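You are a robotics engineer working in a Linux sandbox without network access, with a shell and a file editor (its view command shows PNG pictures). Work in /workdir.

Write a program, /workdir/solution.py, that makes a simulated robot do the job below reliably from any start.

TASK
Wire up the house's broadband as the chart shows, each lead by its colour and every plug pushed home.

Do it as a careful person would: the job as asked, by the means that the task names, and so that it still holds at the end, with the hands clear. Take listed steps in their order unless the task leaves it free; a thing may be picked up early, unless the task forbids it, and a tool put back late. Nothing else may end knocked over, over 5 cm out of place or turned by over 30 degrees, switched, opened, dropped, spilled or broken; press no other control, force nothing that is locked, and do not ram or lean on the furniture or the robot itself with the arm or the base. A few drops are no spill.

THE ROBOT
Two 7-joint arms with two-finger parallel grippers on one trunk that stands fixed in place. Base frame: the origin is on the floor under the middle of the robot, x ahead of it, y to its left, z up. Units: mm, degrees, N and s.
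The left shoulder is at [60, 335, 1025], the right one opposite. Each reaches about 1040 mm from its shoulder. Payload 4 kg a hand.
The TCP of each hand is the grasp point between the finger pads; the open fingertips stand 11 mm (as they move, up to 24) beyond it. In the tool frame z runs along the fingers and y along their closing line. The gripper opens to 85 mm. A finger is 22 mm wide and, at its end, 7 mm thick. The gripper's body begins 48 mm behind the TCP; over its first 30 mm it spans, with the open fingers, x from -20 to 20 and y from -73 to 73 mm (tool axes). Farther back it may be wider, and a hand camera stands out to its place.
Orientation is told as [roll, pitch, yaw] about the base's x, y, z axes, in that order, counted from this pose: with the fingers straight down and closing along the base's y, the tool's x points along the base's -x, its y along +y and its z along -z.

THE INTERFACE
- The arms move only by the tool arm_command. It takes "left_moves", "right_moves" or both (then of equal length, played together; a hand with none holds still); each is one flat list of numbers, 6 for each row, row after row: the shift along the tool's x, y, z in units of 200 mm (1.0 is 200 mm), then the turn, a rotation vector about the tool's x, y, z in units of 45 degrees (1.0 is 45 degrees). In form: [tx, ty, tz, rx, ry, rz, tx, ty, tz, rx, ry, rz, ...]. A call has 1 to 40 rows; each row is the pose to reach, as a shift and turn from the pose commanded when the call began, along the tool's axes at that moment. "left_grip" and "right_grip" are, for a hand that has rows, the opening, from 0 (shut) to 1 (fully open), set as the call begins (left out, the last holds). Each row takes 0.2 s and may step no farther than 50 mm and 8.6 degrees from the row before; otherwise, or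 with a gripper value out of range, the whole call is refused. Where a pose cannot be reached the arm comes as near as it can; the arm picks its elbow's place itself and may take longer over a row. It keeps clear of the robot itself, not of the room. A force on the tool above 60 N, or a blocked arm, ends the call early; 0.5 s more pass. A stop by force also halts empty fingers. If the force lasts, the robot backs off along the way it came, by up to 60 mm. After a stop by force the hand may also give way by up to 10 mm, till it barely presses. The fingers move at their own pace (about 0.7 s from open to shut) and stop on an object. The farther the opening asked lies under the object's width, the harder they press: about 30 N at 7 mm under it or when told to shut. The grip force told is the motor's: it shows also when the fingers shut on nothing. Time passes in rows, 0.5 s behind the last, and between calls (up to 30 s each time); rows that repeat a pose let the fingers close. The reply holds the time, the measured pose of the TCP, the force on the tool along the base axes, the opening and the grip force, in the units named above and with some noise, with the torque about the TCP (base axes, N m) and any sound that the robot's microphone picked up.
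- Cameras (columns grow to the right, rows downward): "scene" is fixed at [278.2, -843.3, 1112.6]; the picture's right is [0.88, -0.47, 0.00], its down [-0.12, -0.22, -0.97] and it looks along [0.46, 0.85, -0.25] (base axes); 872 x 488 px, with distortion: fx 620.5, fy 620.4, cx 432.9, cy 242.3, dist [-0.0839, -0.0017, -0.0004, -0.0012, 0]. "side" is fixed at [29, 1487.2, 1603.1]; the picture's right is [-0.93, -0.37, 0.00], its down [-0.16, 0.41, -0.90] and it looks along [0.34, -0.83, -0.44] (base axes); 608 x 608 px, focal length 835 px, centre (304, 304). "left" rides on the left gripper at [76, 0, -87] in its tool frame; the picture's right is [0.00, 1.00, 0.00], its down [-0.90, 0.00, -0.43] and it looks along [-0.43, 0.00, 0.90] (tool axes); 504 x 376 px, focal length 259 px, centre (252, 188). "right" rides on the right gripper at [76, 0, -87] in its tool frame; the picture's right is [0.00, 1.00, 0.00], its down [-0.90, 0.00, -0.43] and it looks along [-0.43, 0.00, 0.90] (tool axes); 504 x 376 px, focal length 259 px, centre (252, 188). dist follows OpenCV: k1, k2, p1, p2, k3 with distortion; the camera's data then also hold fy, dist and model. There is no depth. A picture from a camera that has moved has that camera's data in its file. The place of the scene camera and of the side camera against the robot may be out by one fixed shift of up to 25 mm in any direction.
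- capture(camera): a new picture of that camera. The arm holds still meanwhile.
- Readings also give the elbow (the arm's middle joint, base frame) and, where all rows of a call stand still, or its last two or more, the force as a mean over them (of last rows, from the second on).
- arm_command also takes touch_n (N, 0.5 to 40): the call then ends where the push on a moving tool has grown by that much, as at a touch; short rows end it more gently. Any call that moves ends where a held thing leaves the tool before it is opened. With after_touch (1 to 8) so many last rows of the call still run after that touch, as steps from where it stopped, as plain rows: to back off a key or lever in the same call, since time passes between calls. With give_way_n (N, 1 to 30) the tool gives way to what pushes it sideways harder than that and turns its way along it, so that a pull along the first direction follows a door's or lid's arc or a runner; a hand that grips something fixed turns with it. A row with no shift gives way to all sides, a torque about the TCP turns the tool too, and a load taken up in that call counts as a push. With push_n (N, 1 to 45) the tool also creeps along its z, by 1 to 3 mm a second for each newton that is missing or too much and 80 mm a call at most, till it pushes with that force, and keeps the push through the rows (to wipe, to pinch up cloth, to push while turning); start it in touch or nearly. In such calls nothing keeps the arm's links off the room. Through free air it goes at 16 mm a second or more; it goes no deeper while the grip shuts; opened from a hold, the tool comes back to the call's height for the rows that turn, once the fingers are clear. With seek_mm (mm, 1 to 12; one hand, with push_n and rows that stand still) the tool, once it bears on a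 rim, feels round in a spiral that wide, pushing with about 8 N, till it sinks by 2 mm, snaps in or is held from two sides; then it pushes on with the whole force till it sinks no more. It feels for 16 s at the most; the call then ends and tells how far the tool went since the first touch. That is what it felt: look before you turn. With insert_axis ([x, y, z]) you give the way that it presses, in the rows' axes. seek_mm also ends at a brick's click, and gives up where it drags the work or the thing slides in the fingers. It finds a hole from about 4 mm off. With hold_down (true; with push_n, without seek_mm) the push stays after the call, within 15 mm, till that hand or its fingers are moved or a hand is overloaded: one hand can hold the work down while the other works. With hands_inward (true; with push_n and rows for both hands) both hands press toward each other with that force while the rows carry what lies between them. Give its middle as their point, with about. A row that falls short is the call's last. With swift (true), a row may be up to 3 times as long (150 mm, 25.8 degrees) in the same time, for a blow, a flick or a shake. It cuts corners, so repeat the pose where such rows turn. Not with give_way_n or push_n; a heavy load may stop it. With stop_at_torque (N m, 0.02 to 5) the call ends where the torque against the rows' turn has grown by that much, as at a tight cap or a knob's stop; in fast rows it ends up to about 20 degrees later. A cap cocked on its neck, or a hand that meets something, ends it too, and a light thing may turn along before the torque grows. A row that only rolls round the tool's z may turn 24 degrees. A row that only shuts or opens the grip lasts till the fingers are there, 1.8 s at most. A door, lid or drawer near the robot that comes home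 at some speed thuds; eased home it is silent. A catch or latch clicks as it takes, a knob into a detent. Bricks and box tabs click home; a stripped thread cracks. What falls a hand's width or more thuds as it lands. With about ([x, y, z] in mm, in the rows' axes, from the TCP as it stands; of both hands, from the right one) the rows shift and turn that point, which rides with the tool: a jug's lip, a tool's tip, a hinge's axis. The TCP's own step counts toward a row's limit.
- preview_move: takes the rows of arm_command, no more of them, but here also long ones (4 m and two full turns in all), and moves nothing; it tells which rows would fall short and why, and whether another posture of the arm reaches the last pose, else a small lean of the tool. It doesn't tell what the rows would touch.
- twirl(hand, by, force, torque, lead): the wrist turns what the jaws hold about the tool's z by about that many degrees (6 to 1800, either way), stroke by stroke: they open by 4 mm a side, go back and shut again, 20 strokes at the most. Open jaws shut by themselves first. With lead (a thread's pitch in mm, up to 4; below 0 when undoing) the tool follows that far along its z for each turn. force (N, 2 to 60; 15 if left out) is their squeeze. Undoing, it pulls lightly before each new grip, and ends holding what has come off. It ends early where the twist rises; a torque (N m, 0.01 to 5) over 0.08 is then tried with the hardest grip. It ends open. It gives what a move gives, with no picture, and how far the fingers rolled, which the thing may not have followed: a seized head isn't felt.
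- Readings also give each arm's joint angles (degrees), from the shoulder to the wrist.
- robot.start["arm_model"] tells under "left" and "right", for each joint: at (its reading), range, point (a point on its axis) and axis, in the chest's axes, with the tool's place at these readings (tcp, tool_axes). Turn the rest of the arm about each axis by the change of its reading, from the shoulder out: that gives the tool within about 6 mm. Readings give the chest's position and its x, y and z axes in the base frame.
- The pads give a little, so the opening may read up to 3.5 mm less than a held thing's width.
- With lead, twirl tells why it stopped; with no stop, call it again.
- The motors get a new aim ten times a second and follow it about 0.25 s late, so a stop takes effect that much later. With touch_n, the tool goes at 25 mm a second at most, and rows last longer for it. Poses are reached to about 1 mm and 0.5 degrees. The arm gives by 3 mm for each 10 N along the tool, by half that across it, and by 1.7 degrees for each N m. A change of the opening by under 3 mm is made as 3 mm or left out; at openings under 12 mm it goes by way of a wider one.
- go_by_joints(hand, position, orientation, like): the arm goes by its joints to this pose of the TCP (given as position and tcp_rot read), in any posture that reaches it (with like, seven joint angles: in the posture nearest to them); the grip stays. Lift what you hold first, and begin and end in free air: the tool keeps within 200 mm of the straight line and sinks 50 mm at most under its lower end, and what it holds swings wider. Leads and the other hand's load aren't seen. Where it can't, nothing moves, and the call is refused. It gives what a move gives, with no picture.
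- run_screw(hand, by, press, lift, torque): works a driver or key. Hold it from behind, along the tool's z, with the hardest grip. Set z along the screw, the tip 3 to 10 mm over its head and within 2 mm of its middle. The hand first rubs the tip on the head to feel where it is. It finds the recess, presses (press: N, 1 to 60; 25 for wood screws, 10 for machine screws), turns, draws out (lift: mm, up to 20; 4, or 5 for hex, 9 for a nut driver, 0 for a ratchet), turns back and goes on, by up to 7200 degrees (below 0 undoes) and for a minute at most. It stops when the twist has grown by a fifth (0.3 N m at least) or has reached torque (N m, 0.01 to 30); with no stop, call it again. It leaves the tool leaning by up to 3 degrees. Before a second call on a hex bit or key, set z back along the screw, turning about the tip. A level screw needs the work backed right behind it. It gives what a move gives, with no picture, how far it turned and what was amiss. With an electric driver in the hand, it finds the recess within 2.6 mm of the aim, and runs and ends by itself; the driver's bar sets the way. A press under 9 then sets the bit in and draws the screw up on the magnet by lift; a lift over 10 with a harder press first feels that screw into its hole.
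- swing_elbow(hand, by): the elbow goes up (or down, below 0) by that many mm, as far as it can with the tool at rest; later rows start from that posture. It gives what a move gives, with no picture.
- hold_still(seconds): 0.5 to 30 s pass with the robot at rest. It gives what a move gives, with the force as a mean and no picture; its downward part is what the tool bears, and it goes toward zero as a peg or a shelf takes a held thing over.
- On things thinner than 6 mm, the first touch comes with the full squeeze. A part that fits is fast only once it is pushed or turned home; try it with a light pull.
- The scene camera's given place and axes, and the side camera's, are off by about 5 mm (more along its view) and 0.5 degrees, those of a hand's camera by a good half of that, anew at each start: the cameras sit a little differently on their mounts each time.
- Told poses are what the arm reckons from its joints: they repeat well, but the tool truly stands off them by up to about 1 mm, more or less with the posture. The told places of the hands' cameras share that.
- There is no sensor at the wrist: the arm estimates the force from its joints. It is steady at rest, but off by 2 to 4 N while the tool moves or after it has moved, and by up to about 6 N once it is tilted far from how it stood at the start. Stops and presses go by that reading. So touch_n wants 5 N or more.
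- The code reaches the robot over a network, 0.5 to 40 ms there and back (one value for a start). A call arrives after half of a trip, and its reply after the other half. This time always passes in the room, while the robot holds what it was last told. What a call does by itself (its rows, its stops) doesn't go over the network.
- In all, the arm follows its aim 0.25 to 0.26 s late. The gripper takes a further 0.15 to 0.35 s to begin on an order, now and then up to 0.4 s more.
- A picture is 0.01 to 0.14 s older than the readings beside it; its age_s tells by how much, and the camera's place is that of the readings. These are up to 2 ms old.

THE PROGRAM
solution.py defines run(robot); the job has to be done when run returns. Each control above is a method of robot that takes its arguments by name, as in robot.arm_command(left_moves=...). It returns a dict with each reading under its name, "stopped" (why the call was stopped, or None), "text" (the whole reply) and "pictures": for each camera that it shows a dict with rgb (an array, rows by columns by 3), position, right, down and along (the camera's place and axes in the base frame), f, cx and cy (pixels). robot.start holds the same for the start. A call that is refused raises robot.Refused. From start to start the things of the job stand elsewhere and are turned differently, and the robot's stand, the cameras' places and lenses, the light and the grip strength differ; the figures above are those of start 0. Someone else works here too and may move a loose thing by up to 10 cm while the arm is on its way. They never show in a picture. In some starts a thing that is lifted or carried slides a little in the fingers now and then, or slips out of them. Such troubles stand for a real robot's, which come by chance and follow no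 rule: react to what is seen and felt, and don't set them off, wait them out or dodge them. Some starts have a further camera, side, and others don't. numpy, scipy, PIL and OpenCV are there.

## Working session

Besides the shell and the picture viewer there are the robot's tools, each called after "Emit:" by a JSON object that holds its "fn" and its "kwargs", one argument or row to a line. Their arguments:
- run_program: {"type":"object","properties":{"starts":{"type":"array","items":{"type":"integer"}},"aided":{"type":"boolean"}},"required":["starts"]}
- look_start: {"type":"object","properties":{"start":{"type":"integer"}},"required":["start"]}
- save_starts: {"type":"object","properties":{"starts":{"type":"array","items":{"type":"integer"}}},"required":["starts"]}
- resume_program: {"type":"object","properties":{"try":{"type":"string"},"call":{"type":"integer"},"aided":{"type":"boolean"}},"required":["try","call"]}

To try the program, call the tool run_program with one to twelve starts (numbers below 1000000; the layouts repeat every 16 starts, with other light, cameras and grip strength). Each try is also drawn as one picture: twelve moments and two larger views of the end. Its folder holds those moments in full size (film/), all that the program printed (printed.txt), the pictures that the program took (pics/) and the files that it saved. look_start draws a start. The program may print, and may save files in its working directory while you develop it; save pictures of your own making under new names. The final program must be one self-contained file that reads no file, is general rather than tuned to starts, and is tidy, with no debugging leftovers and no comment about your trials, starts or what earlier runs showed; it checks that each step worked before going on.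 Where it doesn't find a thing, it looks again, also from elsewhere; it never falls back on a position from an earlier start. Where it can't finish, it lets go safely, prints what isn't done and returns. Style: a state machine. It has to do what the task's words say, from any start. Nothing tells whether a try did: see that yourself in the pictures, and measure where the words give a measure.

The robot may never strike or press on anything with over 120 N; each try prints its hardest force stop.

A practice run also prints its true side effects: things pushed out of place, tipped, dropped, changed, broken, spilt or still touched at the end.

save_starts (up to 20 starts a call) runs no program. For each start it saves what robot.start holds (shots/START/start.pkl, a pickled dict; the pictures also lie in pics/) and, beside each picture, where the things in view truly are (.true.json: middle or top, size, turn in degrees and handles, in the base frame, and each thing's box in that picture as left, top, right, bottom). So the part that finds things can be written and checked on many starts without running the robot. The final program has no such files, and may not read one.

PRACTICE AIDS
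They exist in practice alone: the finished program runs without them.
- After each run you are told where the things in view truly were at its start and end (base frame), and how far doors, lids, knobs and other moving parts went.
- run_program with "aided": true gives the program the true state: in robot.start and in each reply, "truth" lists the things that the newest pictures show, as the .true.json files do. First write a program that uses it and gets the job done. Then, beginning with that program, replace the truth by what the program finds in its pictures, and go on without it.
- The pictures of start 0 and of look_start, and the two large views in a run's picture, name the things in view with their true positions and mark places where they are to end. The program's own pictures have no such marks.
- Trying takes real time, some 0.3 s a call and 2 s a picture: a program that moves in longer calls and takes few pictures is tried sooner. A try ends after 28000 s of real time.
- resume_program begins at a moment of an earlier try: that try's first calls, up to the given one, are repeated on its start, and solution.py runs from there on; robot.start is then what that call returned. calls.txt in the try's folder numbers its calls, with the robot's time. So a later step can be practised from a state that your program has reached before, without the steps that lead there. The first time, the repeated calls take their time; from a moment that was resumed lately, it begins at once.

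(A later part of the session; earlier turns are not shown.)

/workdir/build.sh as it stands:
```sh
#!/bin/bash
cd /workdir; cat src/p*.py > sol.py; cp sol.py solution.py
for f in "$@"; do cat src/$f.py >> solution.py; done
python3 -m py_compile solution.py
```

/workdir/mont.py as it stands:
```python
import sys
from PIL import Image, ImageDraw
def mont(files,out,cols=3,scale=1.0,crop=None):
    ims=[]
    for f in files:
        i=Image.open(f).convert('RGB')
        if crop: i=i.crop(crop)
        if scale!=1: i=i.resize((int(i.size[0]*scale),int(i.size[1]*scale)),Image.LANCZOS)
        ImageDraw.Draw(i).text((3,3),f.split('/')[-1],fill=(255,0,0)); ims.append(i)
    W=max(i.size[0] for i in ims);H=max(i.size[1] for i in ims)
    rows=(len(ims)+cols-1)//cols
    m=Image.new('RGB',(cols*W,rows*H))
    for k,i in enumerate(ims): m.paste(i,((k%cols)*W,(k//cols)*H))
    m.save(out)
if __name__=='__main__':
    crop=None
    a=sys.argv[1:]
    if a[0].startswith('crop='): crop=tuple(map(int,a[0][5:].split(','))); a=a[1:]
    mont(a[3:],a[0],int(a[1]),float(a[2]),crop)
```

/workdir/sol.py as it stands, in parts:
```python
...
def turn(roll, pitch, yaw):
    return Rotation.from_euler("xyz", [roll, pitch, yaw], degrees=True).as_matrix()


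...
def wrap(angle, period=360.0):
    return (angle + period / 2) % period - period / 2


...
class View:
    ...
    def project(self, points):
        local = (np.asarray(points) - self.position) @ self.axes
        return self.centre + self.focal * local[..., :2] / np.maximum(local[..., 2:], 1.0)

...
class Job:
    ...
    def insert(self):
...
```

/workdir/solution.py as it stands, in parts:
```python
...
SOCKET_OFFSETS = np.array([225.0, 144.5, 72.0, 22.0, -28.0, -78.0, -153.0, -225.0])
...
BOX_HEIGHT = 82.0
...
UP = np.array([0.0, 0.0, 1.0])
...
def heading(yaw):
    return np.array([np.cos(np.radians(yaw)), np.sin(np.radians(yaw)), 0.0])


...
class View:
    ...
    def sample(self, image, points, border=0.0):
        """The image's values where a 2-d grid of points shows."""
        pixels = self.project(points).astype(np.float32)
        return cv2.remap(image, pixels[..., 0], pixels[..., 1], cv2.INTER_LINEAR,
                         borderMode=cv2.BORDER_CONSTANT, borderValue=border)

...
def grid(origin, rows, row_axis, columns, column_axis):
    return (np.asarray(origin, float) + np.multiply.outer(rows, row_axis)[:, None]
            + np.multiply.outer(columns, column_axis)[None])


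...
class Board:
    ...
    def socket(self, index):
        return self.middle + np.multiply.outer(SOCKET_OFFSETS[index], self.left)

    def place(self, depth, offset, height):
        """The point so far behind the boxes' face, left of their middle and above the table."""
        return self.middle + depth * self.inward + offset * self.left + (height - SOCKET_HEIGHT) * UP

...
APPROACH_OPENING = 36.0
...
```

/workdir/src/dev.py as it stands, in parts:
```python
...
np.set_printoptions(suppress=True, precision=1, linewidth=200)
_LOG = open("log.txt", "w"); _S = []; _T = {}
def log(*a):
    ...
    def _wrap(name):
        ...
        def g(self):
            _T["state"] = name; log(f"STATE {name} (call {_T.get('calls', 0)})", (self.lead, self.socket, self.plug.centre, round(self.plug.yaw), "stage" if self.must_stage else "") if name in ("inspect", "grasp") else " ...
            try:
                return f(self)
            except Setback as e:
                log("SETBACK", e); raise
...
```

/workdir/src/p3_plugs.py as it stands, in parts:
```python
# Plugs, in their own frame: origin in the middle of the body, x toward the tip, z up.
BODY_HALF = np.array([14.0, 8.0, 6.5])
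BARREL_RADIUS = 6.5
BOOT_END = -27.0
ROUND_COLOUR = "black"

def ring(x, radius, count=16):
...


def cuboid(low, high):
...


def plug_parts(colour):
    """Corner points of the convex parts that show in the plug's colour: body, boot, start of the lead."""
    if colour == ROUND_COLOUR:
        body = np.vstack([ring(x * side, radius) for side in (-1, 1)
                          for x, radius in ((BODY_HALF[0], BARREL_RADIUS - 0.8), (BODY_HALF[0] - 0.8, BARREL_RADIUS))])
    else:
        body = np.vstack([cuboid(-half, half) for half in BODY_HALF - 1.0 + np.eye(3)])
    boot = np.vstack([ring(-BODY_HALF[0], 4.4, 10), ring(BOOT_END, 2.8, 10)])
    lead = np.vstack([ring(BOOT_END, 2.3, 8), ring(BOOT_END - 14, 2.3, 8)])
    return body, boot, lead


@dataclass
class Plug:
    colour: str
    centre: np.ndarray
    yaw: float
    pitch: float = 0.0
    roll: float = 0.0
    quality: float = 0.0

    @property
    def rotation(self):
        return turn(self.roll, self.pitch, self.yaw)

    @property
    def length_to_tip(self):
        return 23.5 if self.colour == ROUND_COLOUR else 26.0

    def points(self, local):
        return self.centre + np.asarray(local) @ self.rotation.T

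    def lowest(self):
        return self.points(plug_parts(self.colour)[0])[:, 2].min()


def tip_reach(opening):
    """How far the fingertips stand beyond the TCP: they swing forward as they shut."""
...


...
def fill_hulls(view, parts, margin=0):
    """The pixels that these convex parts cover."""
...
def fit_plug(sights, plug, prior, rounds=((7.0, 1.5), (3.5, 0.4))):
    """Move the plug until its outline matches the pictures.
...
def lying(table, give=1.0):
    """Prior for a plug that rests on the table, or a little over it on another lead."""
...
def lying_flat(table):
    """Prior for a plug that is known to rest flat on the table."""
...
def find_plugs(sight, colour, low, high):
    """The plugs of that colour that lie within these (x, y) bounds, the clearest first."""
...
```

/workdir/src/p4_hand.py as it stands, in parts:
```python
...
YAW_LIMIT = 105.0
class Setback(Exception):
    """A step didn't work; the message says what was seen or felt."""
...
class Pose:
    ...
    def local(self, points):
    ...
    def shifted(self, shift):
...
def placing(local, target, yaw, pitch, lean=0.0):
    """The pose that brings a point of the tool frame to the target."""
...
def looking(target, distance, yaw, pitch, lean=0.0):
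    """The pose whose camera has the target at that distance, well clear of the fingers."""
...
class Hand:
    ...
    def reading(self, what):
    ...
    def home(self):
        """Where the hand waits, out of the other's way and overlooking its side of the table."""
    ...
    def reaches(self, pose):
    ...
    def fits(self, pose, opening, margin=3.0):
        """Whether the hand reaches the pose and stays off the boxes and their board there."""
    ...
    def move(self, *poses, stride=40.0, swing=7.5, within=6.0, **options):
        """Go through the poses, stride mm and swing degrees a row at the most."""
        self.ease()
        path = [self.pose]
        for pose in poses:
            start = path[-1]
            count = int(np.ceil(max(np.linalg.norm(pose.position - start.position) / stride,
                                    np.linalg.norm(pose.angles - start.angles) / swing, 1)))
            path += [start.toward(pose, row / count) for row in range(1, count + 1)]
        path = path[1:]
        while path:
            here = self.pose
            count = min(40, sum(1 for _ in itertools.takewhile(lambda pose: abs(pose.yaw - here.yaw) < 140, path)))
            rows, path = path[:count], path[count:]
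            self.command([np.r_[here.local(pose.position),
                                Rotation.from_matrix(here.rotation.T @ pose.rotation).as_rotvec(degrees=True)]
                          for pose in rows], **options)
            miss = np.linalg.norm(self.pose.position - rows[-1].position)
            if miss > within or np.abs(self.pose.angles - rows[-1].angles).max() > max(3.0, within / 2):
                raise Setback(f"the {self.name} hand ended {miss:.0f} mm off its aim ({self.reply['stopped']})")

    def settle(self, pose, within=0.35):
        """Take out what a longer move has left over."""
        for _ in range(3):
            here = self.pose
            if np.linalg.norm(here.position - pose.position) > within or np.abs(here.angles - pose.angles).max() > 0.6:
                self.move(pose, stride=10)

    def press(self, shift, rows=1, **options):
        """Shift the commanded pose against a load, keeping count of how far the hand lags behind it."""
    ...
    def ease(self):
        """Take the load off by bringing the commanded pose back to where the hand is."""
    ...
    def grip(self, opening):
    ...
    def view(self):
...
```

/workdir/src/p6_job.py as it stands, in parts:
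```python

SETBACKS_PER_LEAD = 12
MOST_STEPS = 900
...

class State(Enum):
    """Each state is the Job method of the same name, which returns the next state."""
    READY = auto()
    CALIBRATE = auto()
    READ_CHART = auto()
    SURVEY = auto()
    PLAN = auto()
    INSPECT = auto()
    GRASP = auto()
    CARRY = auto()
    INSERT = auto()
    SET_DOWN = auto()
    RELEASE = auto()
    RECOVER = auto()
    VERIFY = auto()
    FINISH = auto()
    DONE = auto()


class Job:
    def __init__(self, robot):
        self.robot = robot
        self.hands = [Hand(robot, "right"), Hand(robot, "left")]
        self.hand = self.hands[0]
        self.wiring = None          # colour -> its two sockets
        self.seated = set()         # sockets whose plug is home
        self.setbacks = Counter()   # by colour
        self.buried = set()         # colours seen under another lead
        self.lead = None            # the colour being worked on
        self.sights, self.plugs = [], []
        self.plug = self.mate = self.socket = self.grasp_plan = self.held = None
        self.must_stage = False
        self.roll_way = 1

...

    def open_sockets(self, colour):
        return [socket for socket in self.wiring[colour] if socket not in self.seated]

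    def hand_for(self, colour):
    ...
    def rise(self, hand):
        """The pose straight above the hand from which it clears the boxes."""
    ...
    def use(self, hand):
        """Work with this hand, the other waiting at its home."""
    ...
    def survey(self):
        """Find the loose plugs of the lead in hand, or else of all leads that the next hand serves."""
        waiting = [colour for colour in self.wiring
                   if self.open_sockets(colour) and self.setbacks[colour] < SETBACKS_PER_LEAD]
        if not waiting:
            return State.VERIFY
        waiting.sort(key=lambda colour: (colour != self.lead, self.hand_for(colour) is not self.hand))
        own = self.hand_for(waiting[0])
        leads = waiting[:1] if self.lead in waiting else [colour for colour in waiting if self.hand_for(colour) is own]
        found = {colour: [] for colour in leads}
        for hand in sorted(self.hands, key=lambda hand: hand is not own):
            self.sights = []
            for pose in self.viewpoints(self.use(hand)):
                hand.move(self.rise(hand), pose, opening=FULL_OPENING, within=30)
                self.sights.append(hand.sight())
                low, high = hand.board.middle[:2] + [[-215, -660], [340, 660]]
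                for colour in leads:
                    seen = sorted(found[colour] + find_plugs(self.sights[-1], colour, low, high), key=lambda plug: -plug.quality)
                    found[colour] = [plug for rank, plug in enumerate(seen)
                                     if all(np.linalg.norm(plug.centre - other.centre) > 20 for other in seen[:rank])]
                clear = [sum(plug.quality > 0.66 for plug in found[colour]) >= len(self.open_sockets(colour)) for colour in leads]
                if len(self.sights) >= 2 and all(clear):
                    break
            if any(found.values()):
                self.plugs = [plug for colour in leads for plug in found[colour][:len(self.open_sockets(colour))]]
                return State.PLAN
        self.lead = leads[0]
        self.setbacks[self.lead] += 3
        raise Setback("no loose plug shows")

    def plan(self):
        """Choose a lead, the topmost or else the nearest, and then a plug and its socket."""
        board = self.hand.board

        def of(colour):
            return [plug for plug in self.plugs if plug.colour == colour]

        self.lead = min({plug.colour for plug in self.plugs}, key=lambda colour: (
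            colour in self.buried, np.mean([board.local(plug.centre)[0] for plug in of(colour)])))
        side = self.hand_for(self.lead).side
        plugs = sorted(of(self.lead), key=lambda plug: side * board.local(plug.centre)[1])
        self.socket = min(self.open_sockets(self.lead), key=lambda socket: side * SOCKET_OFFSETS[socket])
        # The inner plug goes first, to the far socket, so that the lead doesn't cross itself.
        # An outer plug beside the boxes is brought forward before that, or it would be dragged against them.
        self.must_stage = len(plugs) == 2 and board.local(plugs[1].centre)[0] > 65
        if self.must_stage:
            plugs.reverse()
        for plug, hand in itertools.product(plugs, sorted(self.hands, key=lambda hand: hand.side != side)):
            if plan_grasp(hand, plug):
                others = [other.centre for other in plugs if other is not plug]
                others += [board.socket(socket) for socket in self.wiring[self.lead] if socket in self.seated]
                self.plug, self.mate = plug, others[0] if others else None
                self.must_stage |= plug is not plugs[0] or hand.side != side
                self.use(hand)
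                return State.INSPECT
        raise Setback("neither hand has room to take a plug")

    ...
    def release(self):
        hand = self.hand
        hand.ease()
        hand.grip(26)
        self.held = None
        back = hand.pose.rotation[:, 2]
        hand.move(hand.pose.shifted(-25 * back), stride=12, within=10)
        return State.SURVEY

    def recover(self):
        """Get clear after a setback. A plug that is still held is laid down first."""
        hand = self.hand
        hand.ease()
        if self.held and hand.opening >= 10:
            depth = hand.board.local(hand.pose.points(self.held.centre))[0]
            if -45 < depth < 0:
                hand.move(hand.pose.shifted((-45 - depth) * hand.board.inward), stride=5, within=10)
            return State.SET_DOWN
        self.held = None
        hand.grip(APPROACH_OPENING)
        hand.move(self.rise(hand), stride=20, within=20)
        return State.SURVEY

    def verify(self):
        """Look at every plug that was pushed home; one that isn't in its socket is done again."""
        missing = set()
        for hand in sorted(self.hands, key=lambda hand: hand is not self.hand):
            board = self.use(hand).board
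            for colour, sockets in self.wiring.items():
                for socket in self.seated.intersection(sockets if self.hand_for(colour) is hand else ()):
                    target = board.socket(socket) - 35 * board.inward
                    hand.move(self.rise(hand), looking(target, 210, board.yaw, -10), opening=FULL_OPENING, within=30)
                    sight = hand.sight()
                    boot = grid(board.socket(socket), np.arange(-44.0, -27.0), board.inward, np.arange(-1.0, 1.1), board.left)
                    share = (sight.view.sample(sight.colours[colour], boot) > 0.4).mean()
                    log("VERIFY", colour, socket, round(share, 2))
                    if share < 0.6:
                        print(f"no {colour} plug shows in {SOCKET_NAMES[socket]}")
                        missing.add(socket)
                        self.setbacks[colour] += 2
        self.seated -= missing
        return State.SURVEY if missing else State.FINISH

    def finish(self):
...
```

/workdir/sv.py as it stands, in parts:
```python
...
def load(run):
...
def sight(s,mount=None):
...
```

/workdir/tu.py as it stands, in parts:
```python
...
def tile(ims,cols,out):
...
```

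```bash
cd /workdir && python3 - <<'E'
import re
p='src/p3_plugs.py'; s=open(p).read()
s=s.replace('''BODY_HALF = np.array([14.0, 8.0, 6.5])
BARREL_RADIUS = 6.5
BOOT_END = -27.0
''','''BODY_HALF = np.array([15.1, 7.75, 6.5])
BARREL_RADIUS = 6.4
BOOT_END = -27.4
''')
s=s.replace('''        body = np.vstack([ring(x * side, radius) for side in (-1, 1)
                          for x, radius in ((BODY_HALF[0], BARREL_RADIUS - 0.8), (BODY_HALF[0] - 0.8, BARREL_RADIUS))])
    else:
        body = np.vstack([cuboid(-half, half) for half in BODY_HALF - 1.0 + np.eye(3)])
    boot = np.vstack([ring(-BODY_HALF[0], 4.4, 10), ring(BOOT_END, 2.8, 10)])
''','''        body = np.vstack([ring(side * (BODY_HALF[0] - 0.2), BARREL_RADIUS, 20) for side in (-1, 1)])
    else:
        body = np.vstack([cuboid(-half, half) for half in BODY_HALF - 1.9 + 1.9 * np.eye(3)])
    boot = np.vstack([ring(-BODY_HALF[0], 5.1, 12), ring(BOOT_END, 2.3, 12)])
''')
s=s.replace('''    @property
    def length_to_tip(self):
        return 23.5 if self.colour == ROUND_COLOUR else 26.0

''','')
open(p,'w').write(s)
E
./build.sh; cat > t_two.py <<'E'
from sv import *
rows=pickle.load(open('view/rows.pkl','rb'))
for r,i,a,b,p,t in rows:
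    S=[sight(a)[0],sight(b)[0]]; table=S[0].board.table
    q=fit_plug(S,p,lying(table,4)); f=fit_plug(S[1:],q,lying_flat(table),rounds=((3.5,.4),))
    print(r,i,p.colour,(q.centre-t['centre'])@turn(0,0,p.yaw),'low %.1f p %.1f r %.1f q %.2f | flat'%(q.lowest()-table,q.pitch,q.roll,q.quality),(f.centre-q.centre)@turn(0,0,p.yaw),'q %.2f'%f.quality, 'yaw',round(wrap(f.yaw-t['yaw']-90),1))
E
python3 t_two.py
python3 - <<'E'
import sys; sys.path.insert(0,'/workdir')
from sv import *
rows=pickle.load(open('view/rows.pkl','rb'))
ims=[]
for r,i,a,b,p,t in [x for x in rows if x[4].colour!='black'][:6]:
    for s in (a,b):
        v=sight(s)[0].view; c=v.project(p.points([8,0,0])).astype(int); w=50
        im=cv2.copyMakeBorder(v.rgb,w,w,w,w,0)[c[1]:c[1]+2*w,c[0]:c[0]+2*w]
        ims.append(cv2.resize(im,None,fx=3,fy=3,interpolation=cv2.INTER_CUBIC)[::-1,::-1])
tile(ims,4,'view/a.png')
E
```

```text
7 15 black [ 1.3 -0.9 -0.1] low -0.2 p -0.0 r 5.1 q 0.93 | flat [-0.1 -0.   0.4] q 0.94 yaw 0.0
7 29 yellow [-0.4 -1.  -0.1] low -0.7 p 0.0 r 2.9 q 0.94 | flat [-0.7 -0.2  0.4] q 0.96 yaw -0.4
7 33 yellow [-0.8 -1.3  0.3] low -0.4 p 0.6 r 3.1 q 0.95 | flat [-0.  -0.2 -0. ] q 0.96 yaw 0.3
7 38 yellow [-1.3 -0.1 -1.5] low -0.9 p -0.0 r 1.9 q 0.92 | flat [-0.7 -0.   0.7] q 0.95 yaw -0.6
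7 43 green [-1.6 -0.7  0.2] low -0.4 p -0.0 r -3.6 q 0.95 | flat [0.  0.2 0.1] q 0.97 yaw -0.3
7 48 green [-0.6 -0.8  0.2] low -0.5 p 0.0 r -5.1 q 0.93 | flat [ 0.2  0.3 -0. ] q 0.97 yaw -0.2
7 53 blue [-2.  -0.2  0.8] low 0.1 p -0.9 r -3.6 q 0.96 | flat [ 0.6  0.2 -0.6] q 0.97 yaw 0.1
2 15 yellow [-2.4 -0.1 -0. ] low -0.0 p -1.5 r 2.5 q 0.95 | flat [ 0.3 -0.2 -0.6] q 0.95 yaw 0.1
2 25 black [-0.  -0.1 -0.1] low 0.5 p -0.4 r -0.4 q 0.92 | flat [ 0.6  0.  -0.5] q 0.93 yaw -0.1
2 29 black [-0.5  0.1 -0.7] low 0.9 p 0.3 r 1.8 q 0.92 | flat [ 0.6 -0.  -0.9] q 0.93 yaw -0.5
2 33 black [ 0.4 -0.6 -0.4] low 0.3 p 0.3 r -0.3 q 0.92 | flat [ 0.1 -0.  -0.2] q 0.93 yaw 0.3
2 37 black [ 0.3 -0.1 -0.3] low 0.1 p -1.1 r 1.1 q 0.90 | flat [ 0.2  0.  -0.3] q 0.90 yaw -0.1
2 191 green [-0.9 -0.1  0.5] low -0.5 p -0.0 r -3.8 q 0.96 | flat [-0.2  0.2  0.1] q 0.97 yaw -0.6
2 196 green [-1.4  0.4  0.8] low -0.3 p 0.3 r -4.6 q 0.94 | flat [ 0.2  0.3 -0.2] q 0.97 yaw -0.3
2 201 blue [-1.6 -0.6  1.1] low 0.2 p -1.2 r -1.3 q 0.96 | flat [ 0.6  0.1 -0.6] q 0.96 yaw 0.1
2 205 blue [-1.4  0.  -0.3] low -0.1 p -0.5 r -1.8 q 0.96 | flat [ 0.2  0.1 -0.2] q 0.97 yaw -0.1
2 210 blue [-1.3  0.2  0.8] low -0.3 p -1.1 r -3.1 q 0.96 | flat [ 0.2  0.2 -0.3] q 0.96 yaw 0.3
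3 15 black [ 0.4  0.2 -0.3] low 0.5 p 1.3 r 3.6 q 0.91 | flat [ 0.6 -0.  -0.8] q 0.93 yaw 0.1
3 27 black [ 1.   0.5 -2.5] low -0.4 p -0.3 r 1.8 q 0.91 | flat [-0.4  0.   0.4] q 0.93 yaw 0.5
3 31 black [ 1.   0.  -2.7] low -0.5 p -0.0 r 0.5 q 0.91 | flat [-0.7  0.   0.6] q 0.93 yaw -0.2
3 117 yellow [-2.6  0.7 -0.4] low 0.4 p -0.8 r 0.7 q 0.95 | flat [ 0.7 -0.1 -0.7] q 0.95 yaw 0.5
3 121 yellow [-1.7  0.5 -0.7] low -0.1 p -1.4 r -1.3 q 0.92 | flat [ 0.3  0.1 -0.4] q 0.95 yaw 0.6
3 169 green [-3.1 -0.7  1. ] low 0.0 p 1.1 r -4.0 q 0.95 | flat [ 0.2  0.4 -0.7] q 0.97 yaw -0.5
3 174 green [-1.  -1.3 -0.1] low -0.7 p -0.0 r -2.2 q 0.94 | flat [-0.4  0.1  0.4] q 0.97 yaw -0.3
3 179 blue [-2.2 -0.8  1. ] low -0.1 p -1.5 r -4.2 q 0.96 | flat [ 0.6  0.2 -0.6] q 0.96 yaw -0.1
3 187 blue [-1.4 -0.9 -0.2] low -0.7 p -0.9 r -0.1 q 0.95 | flat [-0.6 -0.1  0.5] q 0.97 yaw -0.3
3 192 blue [-1.1 -0.2  0.1] low -0.7 p -0.2 r -4.2 q 0.93 | flat [-0.1  0.1  0.2] q 0.97 yaw 0.3
```

View /workdir/view/a.png

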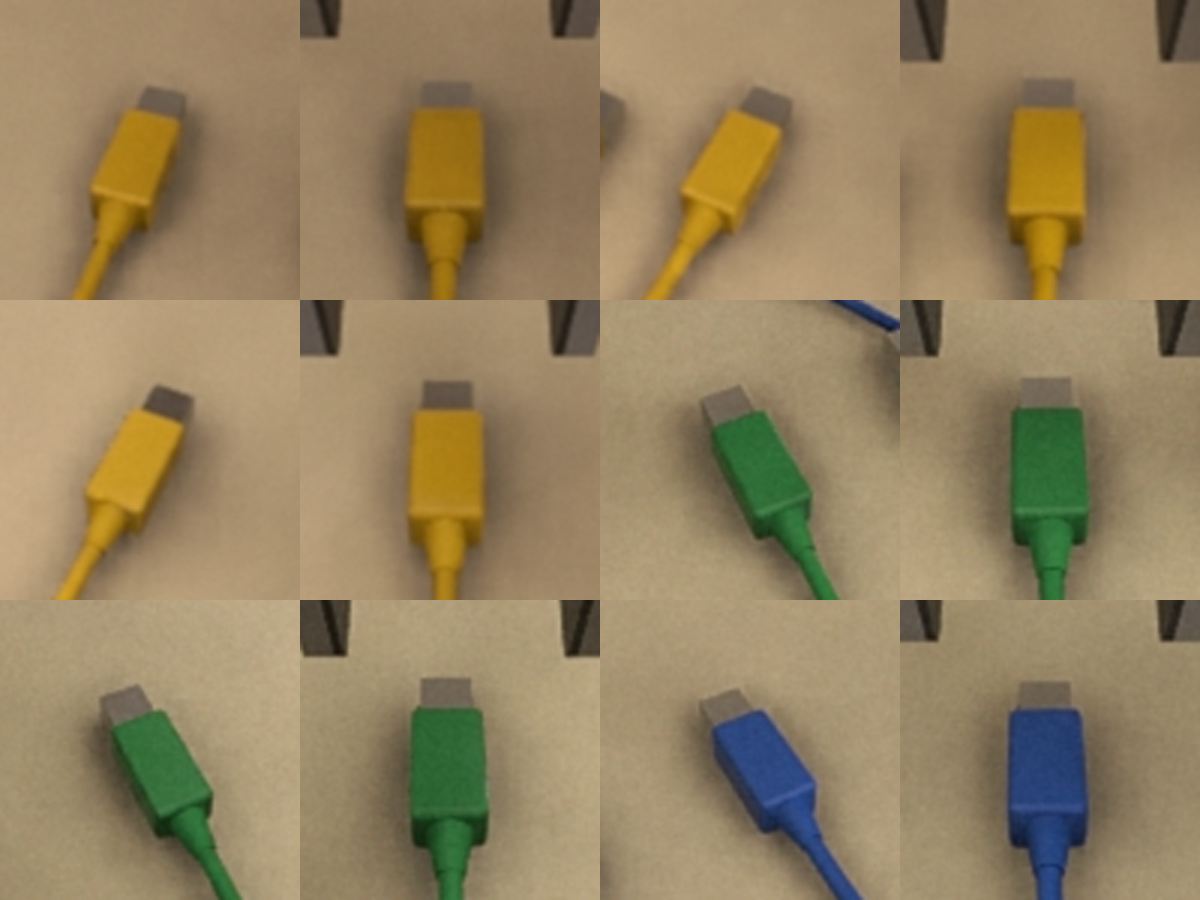

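```bash
cd /workdir; ls runs/005_start0/pics runs/002_start0/pics runs/006_start1/pics | head -80
```

```text
runs/002_start0/pics:
000_left.json
000_left.png
000_right.json
000_right.png
000_scene.json
000_scene.png
000_side.json
000_side.png
002_right.json
002_right.png
004_right.json
004_right.png
007_right.json
007_right.png
009_right.json
009_right.png
011_right.json
011_right.png
014_right.json
014_right.png
016_right.json
016_right.png
018_right.json
018_right.png
021_right.json
021_right.png
024_left.json
024_left.png
027_left.json
027_left.png
029_left.json
029_left.png

runs/005_start0/pics:
000_left.json
000_left.png
000_right.json
000_right.png
000_scene.json
000_scene.png
000_side.json
000_side.png

runs/006_start1/pics:
000_left.json
000_left.png
000_right.json
000_right.png
000_scene.json
000_scene.png
000_side.json
000_side.png
003_right.json
003_right.png
005_right.json
005_right.png
008_right.json
008_right.png
012_left.json
012_left.png
014_left.json
014_left.png
017_left.json
017_left.png
```

```bash
cd /workdir && python3 - <<'E'
from PIL import Image
from mont import mont
fs=['runs/002_start0/pics/024_left.png','runs/002_start0/pics/027_left.png','runs/002_start0/pics/029_left.png']+[f'runs/006_start{k}/pics/012_left.png' for k in (1,5,6,9,12)]+['runs/006_start6/pics/014_left.png']
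import os
ims=[Image.open(f).convert('RGB').rotate(180) for f in fs if os.path.exists(f)]
m=Image.new('RGB',(504*3,376*3))
for k,i in enumerate(ims): m.paste(i,(k%3*504,k//3*376))
m.save('view/a.png'); print(len(ims))
E
```

```text
9
```

View /workdir/view/a.png

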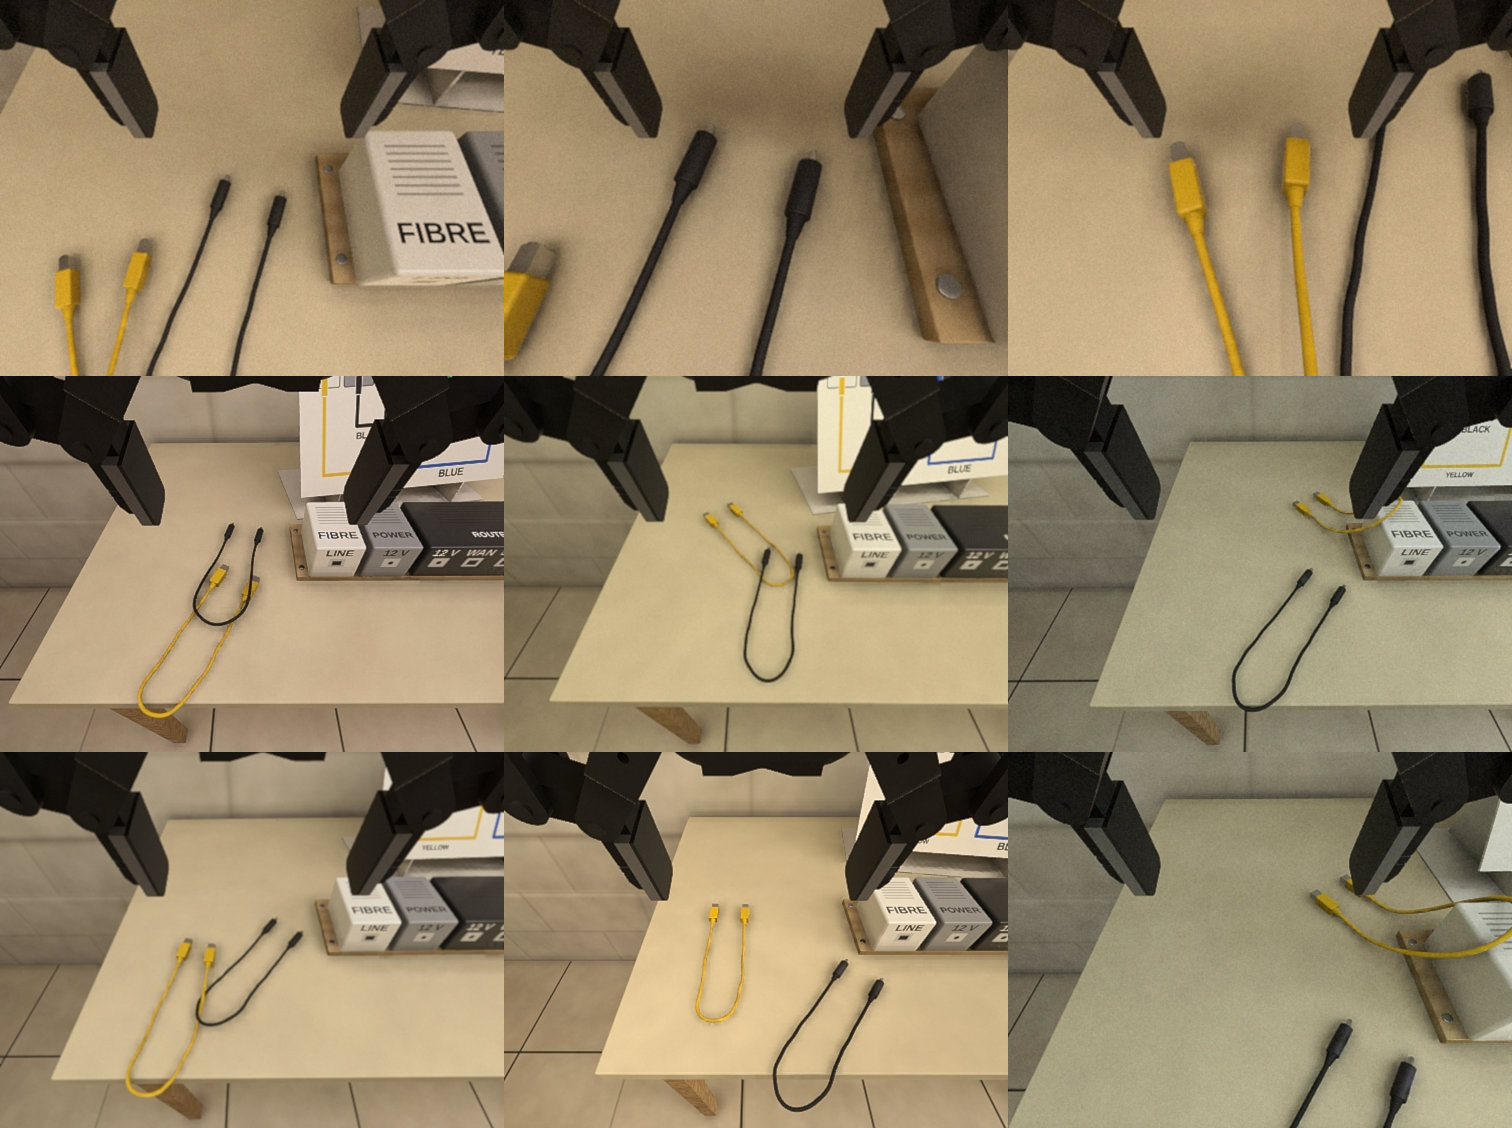

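```bash
cd /workdir && cp -r src src_008 && cat > src/p5_grasp.py <<'E'


HOVER_HEIGHT = 45.0
SAFE_HEIGHT = 135.0
CARRY_HEIGHT = 76.0
CARRY_DEPTH = -48.0
INSERTION_PITCHES = (-34.0, -8.5)


@dataclass(frozen=True)
class Hold:
    """Where the fingers take a plug: how far along it, how wide they come down, how far over the table."""
    along: float
    opening: float
    clearance: float

    @property
    def by_lead(self):
        return self.along < -BODY_HALF[0]

    @property
    def over_cables(self):
        return self.clearance > 2 * CABLE_RADIUS


# In order of preference. A hold by the lead only serves to pull the plug out into the open.
HOLDS = (Hold(-1.0, 36.0, 1.0), Hold(-1.0, 25.0, 1.0), Hold(-1.0, 25.0, 5.4), Hold(-35.0, 19.0, 1.0), Hold(-56.0, 22.0, 0.8))


@dataclass
class Grasp:
    """A way to take a plug. A backward grasp has the hand facing the plug's lead."""
    plug: Plug
    hold: Hold
    pose: Pose
    backward: bool

    @property
    def hover(self):
        return self.pose.shifted(HOVER_HEIGHT * UP)


@dataclass
class Held:
    """A plug in the fingers: its centre in the tool frame, and the hand's pitch at which it is level."""
    grasp: Grasp
    centre: np.ndarray
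    pitch: float
    width: float

    @property
    def on_side(self):
        return self.grasp.plug.colour != ROUND_COLOUR and not self.grasp.hold.by_lead and self.width < 14.5

    @property
    def insertable(self):
        return (INSERTION_PITCHES[0] <= self.pitch <= INSERTION_PITCHES[1]
                and not (self.on_side or self.grasp.backward or self.grasp.hold.by_lead))

    def pose(self, target, yaw, lean=0.0):
        return placing(self.centre, target, yaw, self.pitch, lean)

    def plug(self, pose):
        return Plug(self.grasp.plug.colour, pose.points(self.centre), pose.yaw, pose.pitch - self.pitch)


def plan_grasp(hand, plug, holds=HOLDS):
    """The best grasp among these holds that the hand has room for, or None."""
    ways = sorted(itertools.product((False, True), holds), key=lambda way: (way[1].by_lead, way[0]))
    for backward, hold in ways:
        middle = plug.points([hold.along, 0, 0])
        lowest = max(hand.board.table + hold.clearance, middle[2] - (9.0 if hold.by_lead else 5.5))
        flat_tips = hold.over_cables or hold.by_lead
        for pitch in (-10, -4, -16, -22, -28, -34, -39, 4, 12) if flat_tips else (-16, -22, -28, -32, -11, -39, -4, 4, 12):
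            tip = np.r_[middle[:2], lowest + 11 * abs(np.sin(np.radians(pitch)))]
            pose = placing([0, 0, tip_reach(0)], tip, wrap(plug.yaw + 180 * backward), pitch)
            if all(hand.fits(pose.shifted(lift * UP), hold.opening) for lift in (0, HOVER_HEIGHT, SAFE_HEIGHT)):
                return Grasp(plug, hold, pose, backward)
    return None


def crowded(sight, plug, hold):
    """Whether a cable lies where the fingers would come down or shut."""
    if hold.over_cables:
        return False
    across = np.arange(7.0 if hold.by_lead else 11.0, hold.opening / 2 + 9)
    middle = np.r_[plug.points([hold.along, 0, 0])[:2], sight.board.table + CABLE_RADIUS]
    zone = grid(middle, np.arange(-12.0, 12.1), heading(plug.yaw), np.r_[-across, across], heading(plug.yaw + 90))
    plug_itself = fill_hulls(sight.view, [plug.points(part) for part in plug_parts(plug.colour)], 3)
    cables = np.max(list(sight.colours.values()), axis=0) * ~(sight.fingers | sight.boxes | plug_itself)
    return (sight.view.sample(cables.astype(np.float32), zone) > 0.7).sum() > 12


def covering(sight, plug):
    """The colours of the other leads that lie across the plug."""
    inside = cv2.erode(fill_hulls(sight.view, [plug.points(part) for part in plug_parts(plug.colour)[:2]]).astype(np.uint8),
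                       np.ones((5, 5), np.uint8)).astype(bool) & ~sight.fingers
    return {colour for colour, mask in sight.colours.items()
            if colour != plug.colour and (inside & (mask > 0.5)).sum() > 0.06 * inside.sum()}


def measure_held(sight, expected):
    """The held plug as the hand's camera shows it. The fingers fix its yaw and roll."""
    ray = (expected.centre - sight.view.position) / np.linalg.norm(expected.centre - sight.view.position)

    def prior(plug):
        return [(plug.centre - expected.centre) @ ray / 0.02, (plug.yaw - expected.yaw) / 0.05,
                plug.roll / 0.05, (plug.pitch - expected.pitch) / 2]
    return fit_plug([sight], expected, prior)


def free_spot(hand, sights, colour, wish, mate):
    """A bare place before the boxes to lay a plug down, as near the wished offset as may be."""
    board, pitch = hand.board, 4.0
    depths, offsets = np.arange(-200, 40, pitch), np.arange(-600, 600, pitch)
    places = grid(board.place(0, 0, 3), depths, board.inward, offsets, board.left)
    taken = np.zeros(places.shape[:2], bool)
    comes_along = np.linalg.norm((places - mate)[..., :2], axis=-1) > 110 if mate is not None else True
    for sight in sights:
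        own = sight.view.sample(cv2.dilate(sight.colours[colour], np.ones((7, 7))), places) > 0.25
        shown = sight.view.sample(cv2.dilate(sight.clutter.astype(np.float32), np.ones((2, 2))), places) > 0.5
        taken |= shown & ~(own & comes_along) & ((depths > -165) & (depths < -8))[:, None]
    room = cv2.distanceTransform((~taken).astype(np.uint8), cv2.DIST_L2, 5) * pitch
    costs = []
    for depth, offset in itertools.product((-48, -70, -92), np.arange(-500, 501, 10)):
        rows = np.searchsorted(depths, depth + np.array([-30, -15, 0, 15]))
        clearance = room[rows, np.searchsorted(offsets, offset)].min()
        costs.append((abs(offset - wish) + abs(depth + 48) + 12 * max(38 - clearance, 0), depth, offset))
    for _, depth, offset in sorted(costs):
        spot = board.place(depth, offset, BODY_HALF[2])
        if plan_grasp(hand, Plug(colour, spot, board.yaw), HOLDS[:1]):
            return spot
    raise Setback("there is no place to lay the plug down")
E
python3 - <<'E'
p='/workdir/src/p3_plugs.py'; s=open(p).read()
s=s.replace("BOOT_END = -27.4\n","BOOT_END = -27.4\nCABLE_RADIUS = 2.3\n")
s=s.replace("ring(BOOT_END, 2.3, 12)])","ring(BOOT_END, CABLE_RADIUS, 12)])").replace("np.vstack([ring(BOOT_END, 2.3, 8), ring(BOOT_END - 14, 2.3, 8)])","np.vstack([ring(BOOT_END, CABLE_RADIUS, 8), ring(BOOT_END - 12, CABLE_RADIUS, 8)])")
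s=s.replace('''@dataclass
class Plug:''','''def nose_length(colour):
    return 10.0 if colour == ROUND_COLOUR else 12.5


@dataclass
class Plug:''')
open(p,'w').write(s)
p='/workdir/src/p4_hand.py'; s=open(p).read()
s=s.replace('''                raise Setback(f"the {self.name} hand ended {miss:.0f} mm off its aim ({self.reply['stopped']})")''','''                raise Setback(f"the {self.name} hand stopped {miss:.0f} mm off its aim")''')
s=s.replace('''    def settle(self, pose, within=0.35):
        """Take out what a longer move has left over."""
        for _ in range(3):''','''    def settle(self, pose, within=0.6):
        """Take out what a longer move has left over."""
        for _ in range(2):''')
s=s.replace("np.abs(here.angles - pose.angles).max() > 0.6:","np.abs(here.angles - pose.angles).max() > 0.8:")
open(p,'w').write(s)

p='/workdir/src/p6_job.py'; s=open(p).read()
a=s.index("SETBACKS_PER_LEAD = 12"); b=s.index("class State(Enum)")
s=s[:a]+'''TRIES_PER_LEAD = 14
MOST_STEPS = 600
MOST_PUSH = 52.0
# Where to try next, as (left, up), while a plug's nose meets the socket's rim.
PROBES = ((0, 0), (0, 2), (0, -2), (2, 0), (-2, 0), (0, 4), (0, -4))
# Ways to lay down a plug that lay on its side: (1 on its own side of its mate or -1 on the other, lean).
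TURNOVERS = ((1, 0), (1, 55), (1, -55), (-1, 0))


'''+s[b:]
a=s.index("        self.setbacks = Counter()"); b=s.index("    def open_sockets")
s=s[:a]+'''        self.tries = Counter()      # by colour
        self.turnovers = Counter()  # by colour
        self.buried = set()         # colours seen under another lead
        self.misses = []            # grasps that failed
        self.lead = None            # the colour being worked on
        self.sights, self.plugs = [], []
        self.plug = self.mate = self.socket = self.grasp_plan = self.held = None
        self.only_move = False      # the plug is to be laid down, not plugged in

    def run(self):
        state = State.READY
        for _ in range(MOST_STEPS):
            try:
                state = getattr(self, state.name.lower())()
            except (Setback, self.robot.Refused) as setback:
                print(f"{state.name.lower()} ({self.lead}): {setback}")
                state = self.after_setback(state)
            if state is State.DONE:
                return
        self.finish()

    def after_setback(self, state):
        if state is State.FINISH:
            return State.DONE
        if state in (State.READY, State.CALIBRATE, State.READ_CHART, State.SURVEY, State.RECOVER, State.VERIFY):
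            self.tries[None] += 1
        if self.tries[None] > 8:
            return State.FINISH
        if self.wiring is None:
            return state
        if state is State.GRASP:
            self.misses.append(self.grasp_plan)
        if state in (State.SET_DOWN, State.RECOVER):
            self.held = None
        return State.RECOVER

'''+s[b:]
s=s.replace("self.open_sockets(colour) and self.setbacks[colour] < SETBACKS_PER_LEAD]","self.open_sockets(colour) and self.tries[colour] < TRIES_PER_LEAD]")
s=s.replace('''        self.lead = leads[0]
        self.setbacks[self.lead] += 3
        raise Setback("no loose plug shows")''','''        print(f"no loose plug shows of {' or '.join(leads)}")
        self.tries.update(dict.fromkeys(leads, 5))
        return State.SURVEY''')
a=s.index("    def plan(self):"); b=s.index("    def verify(self):")
s=s[:a]+'''    def untried(self, plug):
        """The holds that haven't yet failed on the plug where it lies."""
        failed = [miss.hold for miss in self.misses if np.linalg.norm(miss.plug.centre - plug.centre) < 15]
        return [hold for hold in HOLDS if hold not in failed]

    def plan(self):
        """Choose a lead, the topmost or else the nearest, and then a plug and its socket."""
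        board = self.hand.board

        def of(colour):
            return [plug for plug in self.plugs if plug.colour == colour]

        self.lead = min({plug.colour for plug in self.plugs}, key=lambda colour: (
            colour in self.buried, np.mean([board.local(plug.centre)[0] for plug in of(colour)])))
        self.tries[self.lead] += 1
        # The inner plug goes first, to the far socket, so that the lead doesn't cross itself.
        side = self.hand_for(self.lead).side
        plugs = sorted(of(self.lead), key=lambda plug: side * board.local(plug.centre)[1])
        self.socket = min(self.open_sockets(self.lead), key=lambda socket: side * SOCKET_OFFSETS[socket])
        for plug, hand in itertools.product(plugs, sorted(self.hands, key=lambda hand: hand.side != side)):
            self.grasp_plan = plan_grasp(hand, plug, self.untried(plug))
            if self.grasp_plan:
                others = [other.centre for other in plugs if other is not plug]
                others += [board.socket(socket) for socket in self.wiring[self.lead] if socket in self.seated]
                self.plug, self.mate = plug, others[0] if others else None
                self.only_move = plug is not plugs[0]
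                self.use(hand)
                return State.INSPECT
        self.misses = []
        raise Setback("neither hand has room to take a plug")

    def inspect(self):
        """Look at the plug from aside and from just above it, and settle on a grasp."""
        hand, table, first = self.hand, self.hand.board.table, self.grasp_plan
        aside = [looking(self.plug.centre, 200, first.pose.yaw + swing, min(first.pose.pitch, -12) + dip)
                 for dip in (0, -8) for swing in (25 * hand.side, -25 * hand.side, 0)]
        start = next((pose for pose in aside if hand.fits(pose, HOLDS[0].opening, 12)), first.hover.shifted(70 * UP))
        hand.move(start.shifted(max(table + SAFE_HEIGHT - start.position[2], 0) * UP), start, opening=HOLDS[0].opening)
        sights = [hand.sight()]
        near = find_plugs(sights[0], self.lead, self.plug.centre[:2] - 25, self.plug.centre[:2] + 25)
        if not near:
            raise Setback("the plug is no longer where it was seen")
        plug = min(near, key=lambda other: np.linalg.norm(other.centre - self.plug.centre))
        hand.move((plan_grasp(hand, plug, HOLDS[:2]) or first).hover)
        sights.append(hand.sight())
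        plug = fit_plug(sights, plug, lying(table, 4))
        if plug.quality < 0.6:
            raise Setback("the two views of the plug don't agree")
        on_top = set.intersection(*(covering(sight, plug) for sight in sights))
        if self.lead not in self.buried and any(self.open_sockets(colour) for colour in on_top):
            self.buried.add(self.lead)
            self.lead = None
            return State.SURVEY
        if plug.lowest() < table + 1.2 and abs(plug.pitch) < 2.5 and abs(wrap(plug.roll, 180)) < 12:
            plug = fit_plug(sights[1:], plug, lying_flat(table), rounds=((3.5, 0.4),))
        holds = self.untried(plug)
        clear = [hold for hold in holds if not any(crowded(sight, plug, hold) for sight in sights)]
        self.grasp_plan = plan_grasp(hand, plug, clear) or plan_grasp(hand, plug, holds)
        if self.grasp_plan is None:
            self.misses += [replace(first, hold=hold) for hold in holds]
            raise Setback("there is no room to take the plug")
        return State.GRASP

    def grasp(self):
        hand, grasp = self.hand, self.grasp_plan
        turning = np.abs(hand.pose.angles - grasp.pose.angles).max() > 20
        by_way_of = [self.rise(hand), grasp.pose.shifted(SAFE_HEIGHT * UP)] if turning else []
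        hand.move(*by_way_of, grasp.hover, grasp.pose.shifted(18 * UP), stride=20, opening=grasp.hold.opening)
        hand.move(grasp.pose, stride=5, touch_n=7, within=2.5)
        hand.settle(grasp.pose, 1.0)
        hand.grip(0)
        least, most = (2.0, 10.5) if grasp.hold.by_lead else (11.5, 14.5 if self.lead == ROUND_COLOUR else 17.5)
        if not least < hand.opening < most:
            raise Setback(f"the fingers shut to {hand.opening:.1f} mm, which isn't the plug's width")
        pose = hand.pose
        self.held = Held(grasp, pose.local(grasp.plug.centre) * [1, 0, 1],
                         pose.pitch - grasp.plug.pitch * (-1 if grasp.backward else 1), hand.opening)
        return State.CARRY if self.held.insertable and hand.reaches(self.seat()) and not self.only_move else State.SET_DOWN

    def seat(self):
        """The hand's pose at which the held plug is home."""
        board = self.hand.board
        return self.held.pose(board.socket(self.socket) - BODY_HALF[0] * board.inward, board.yaw)

    def still_held(self):
        return self.held is not None and self.hand.opening > 0.6 * self.held.width

    def check_grip(self):
        if not self.still_held():
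            raise Setback("the plug has left the fingers")

    def bring(self, goal):
        """Lift the held plug, take it round the end of the boxes and over the other leads, and lower it to the goal."""
        hand, board, centre = self.hand, self.hand.board, self.held.centre
        here = hand.pose
        depth, offset, height = board.local(here.points(centre))
        beside = depth > 0
        path = [here.shifted(max((40 if beside else CARRY_HEIGHT) - height, 0) * UP)]
        if beside:
            if not all(hand.fits(path[0].shifted(-back * board.inward), 16, 10) for back in (0, 40, 80)):
                path = [here.shifted(max(BOX_HEIGHT + 25 - height, 20) * UP)]
            height = max(board.local(path[0].points(centre))[2], CARRY_HEIGHT)
            corner = board.place(CARRY_DEPTH, np.sign(offset) * max(abs(offset), 345), height)
            path.append(placing(centre, corner, goal.yaw, goal.pitch))
        over = goal.shifted(max(CARRY_HEIGHT - board.local(goal.points(centre))[2], 0) * UP)
        hand.move(*path, over, goal, stride=22, swing=6)
        self.check_grip()

    def carry(self):
        """Bring the plug before its socket and see that it still sits in the fingers as it was taken."""
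        hand, board, held = self.hand, self.hand.board, self.held
        before = board.place(CARRY_DEPTH - 4, SOCKET_OFFSETS[self.socket], 36)
        shows = [placing(held.centre, before, board.yaw, pitch) for pitch in (-8, -16, held.pitch)]
        self.bring(next(filter(hand.reaches, shows), shows[-1]))
        expected = held.plug(hand.pose)
        seen = measure_held(hand.sight(), expected)
        shift = hand.pose.local(seen.centre) - held.centre
        log("HELD", self.lead, shift, round(seen.pitch - expected.pitch, 1), round(seen.quality, 2))
        if seen.quality < 0.6 or np.hypot(shift[0], shift[2]) > 2.5 or abs(seen.pitch - expected.pitch) > 7:
            raise Setback("the plug has slid in the fingers")
        return State.INSERT

    def insert(self):
        """Feel the nose into the socket, then push in small steps till the plug snaps home."""
        hand, board, seat, nose = self.hand, self.hand.board, self.seat(), nose_length(self.lead)

        def short():
            return (seat.position - hand.pose.position) @ board.inward

        for left, up in PROBES:
            before = seat.shifted(left * board.left + up * UP - (nose + 5) * board.inward)
            hand.move(before, stride=8)
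            hand.settle(before)
            self.check_grip()
            rest = hand.reading("force")
            hand.press(13 * board.inward, rows=5)
            log("INS", self.lead, left, up, "short", round(short(), 1), hand.reading("force") - rest)
            if hand.heard_snap or short() < nose - 2.5:
                break
        else:
            raise Setback("the plug doesn't enter its socket")
        for _ in range(16):
            if hand.heard_snap:
                self.seated.add(self.socket)
                log("HOME", self.lead, "short", round(short(), 1), hand.strain)
                return State.RELEASE
            if (rest - hand.reading("force")) @ board.inward > MOST_PUSH or short() < -5:
                break
            hand.press(3 * board.inward)
        raise Setback("the plug doesn't snap home")

    def set_down(self):
        """Lay the plug before the boxes, pointing at them and well apart from its mate, to be taken afresh.

        The lead keeps its bend, so parting its ends lays the loop flat and turns a plug off its side.
        """
        hand, board, held = self.hand, self.hand.board, self.held
        way, lean = TURNOVERS[self.turnovers[self.lead] % len(TURNOVERS)] if held.on_side else (1, 0)
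        self.turnovers[self.lead] += held.on_side
        wish = SOCKET_OFFSETS[self.socket]
        if self.mate is not None:
            own, mates = board.local([held.grasp.plug.centre, self.mate])[:, 1]
            wish = mates + way * np.sign(own - mates) * (200 if held.on_side else 130)
        spot = free_spot(hand, self.sights, self.lead, wish, self.mate)
        yaw = np.copysign(YAW_LIMIT - 5, hand.pose.yaw) if held.grasp.backward else board.yaw
        self.bring(held.pose(spot + 30 * UP, yaw))
        if lean:
            hand.move(held.pose(spot + 30 * UP, yaw, lean), stride=20)
        hand.press(-30 * UP, rows=8, touch_n=6)
        return State.RELEASE

    def release(self):
        hand = self.hand
        hand.ease()
        hand.grip(26)
        self.held = None
        hand.move(hand.pose.shifted(-25 * hand.pose.rotation[:, 2]), stride=12, within=10)
        return State.SURVEY

    def recover(self):
        """Get clear after a setback. A plug that is still held is laid down first."""
        hand = self.hand
        hand.ease()
        if self.still_held():
            depth = hand.board.local(hand.pose.points(self.held.centre))[0]
            if CARRY_DEPTH + 5 < depth < 0:
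                hand.move(hand.pose.shifted((CARRY_DEPTH - depth) * hand.board.inward), stride=5, within=10)
            return State.SET_DOWN
        self.held = None
        hand.grip(max(hand.opening + 8, 26) if hand.opening < 60 else None)
        hand.move(self.rise(hand), stride=20, within=20)
        return State.SURVEY

'''+s[b:]
s=s.replace("self.setbacks[colour] += 2","self.tries[colour] += 1").replace("hand.grip(APPROACH_OPENING)","hand.grip(26)")
open(p,'w').write(s)

p='/workdir/src/dev.py'; s=open(p).read()
s=s.replace('''(self.lead, self.socket, self.plug.centre, round(self.plug.yaw), "stage" if self.must_stage else "") if name in ("inspect", "grasp") else "")''',
'''f"{self.lead} s{self.socket} {self.grasp_plan.plug.centre} y{wrap(self.grasp_plan.plug.yaw):.0f} p{self.grasp_plan.plug.pitch:.0f} r{self.grasp_plan.plug.roll:.0f} hold{HOLDS.index(self.grasp_plan.hold)} hp{self.grasp_plan.pose.pitch} {'back' * self.grasp_plan.backward} {'move' * self.only_move}" if name in ("inspect", "grasp") else "", f"t{self.hand.reply['time_s']:.0f}")
            if self.hand.reply['time_s'] - _T.setdefault("t0", self.hand.reply['time_s']) > CAP and name != "finish":
                log("NOTE cap"); return State.FINISH''')
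s=s.replace('_LOG = open(','CAP = 700\n_LOG = open(')
open(p,'w').write(s)
E
./build.sh dev && python3 -m pyflakes solution.py 2>/dev/null | head; nproc
```

```text
2
```

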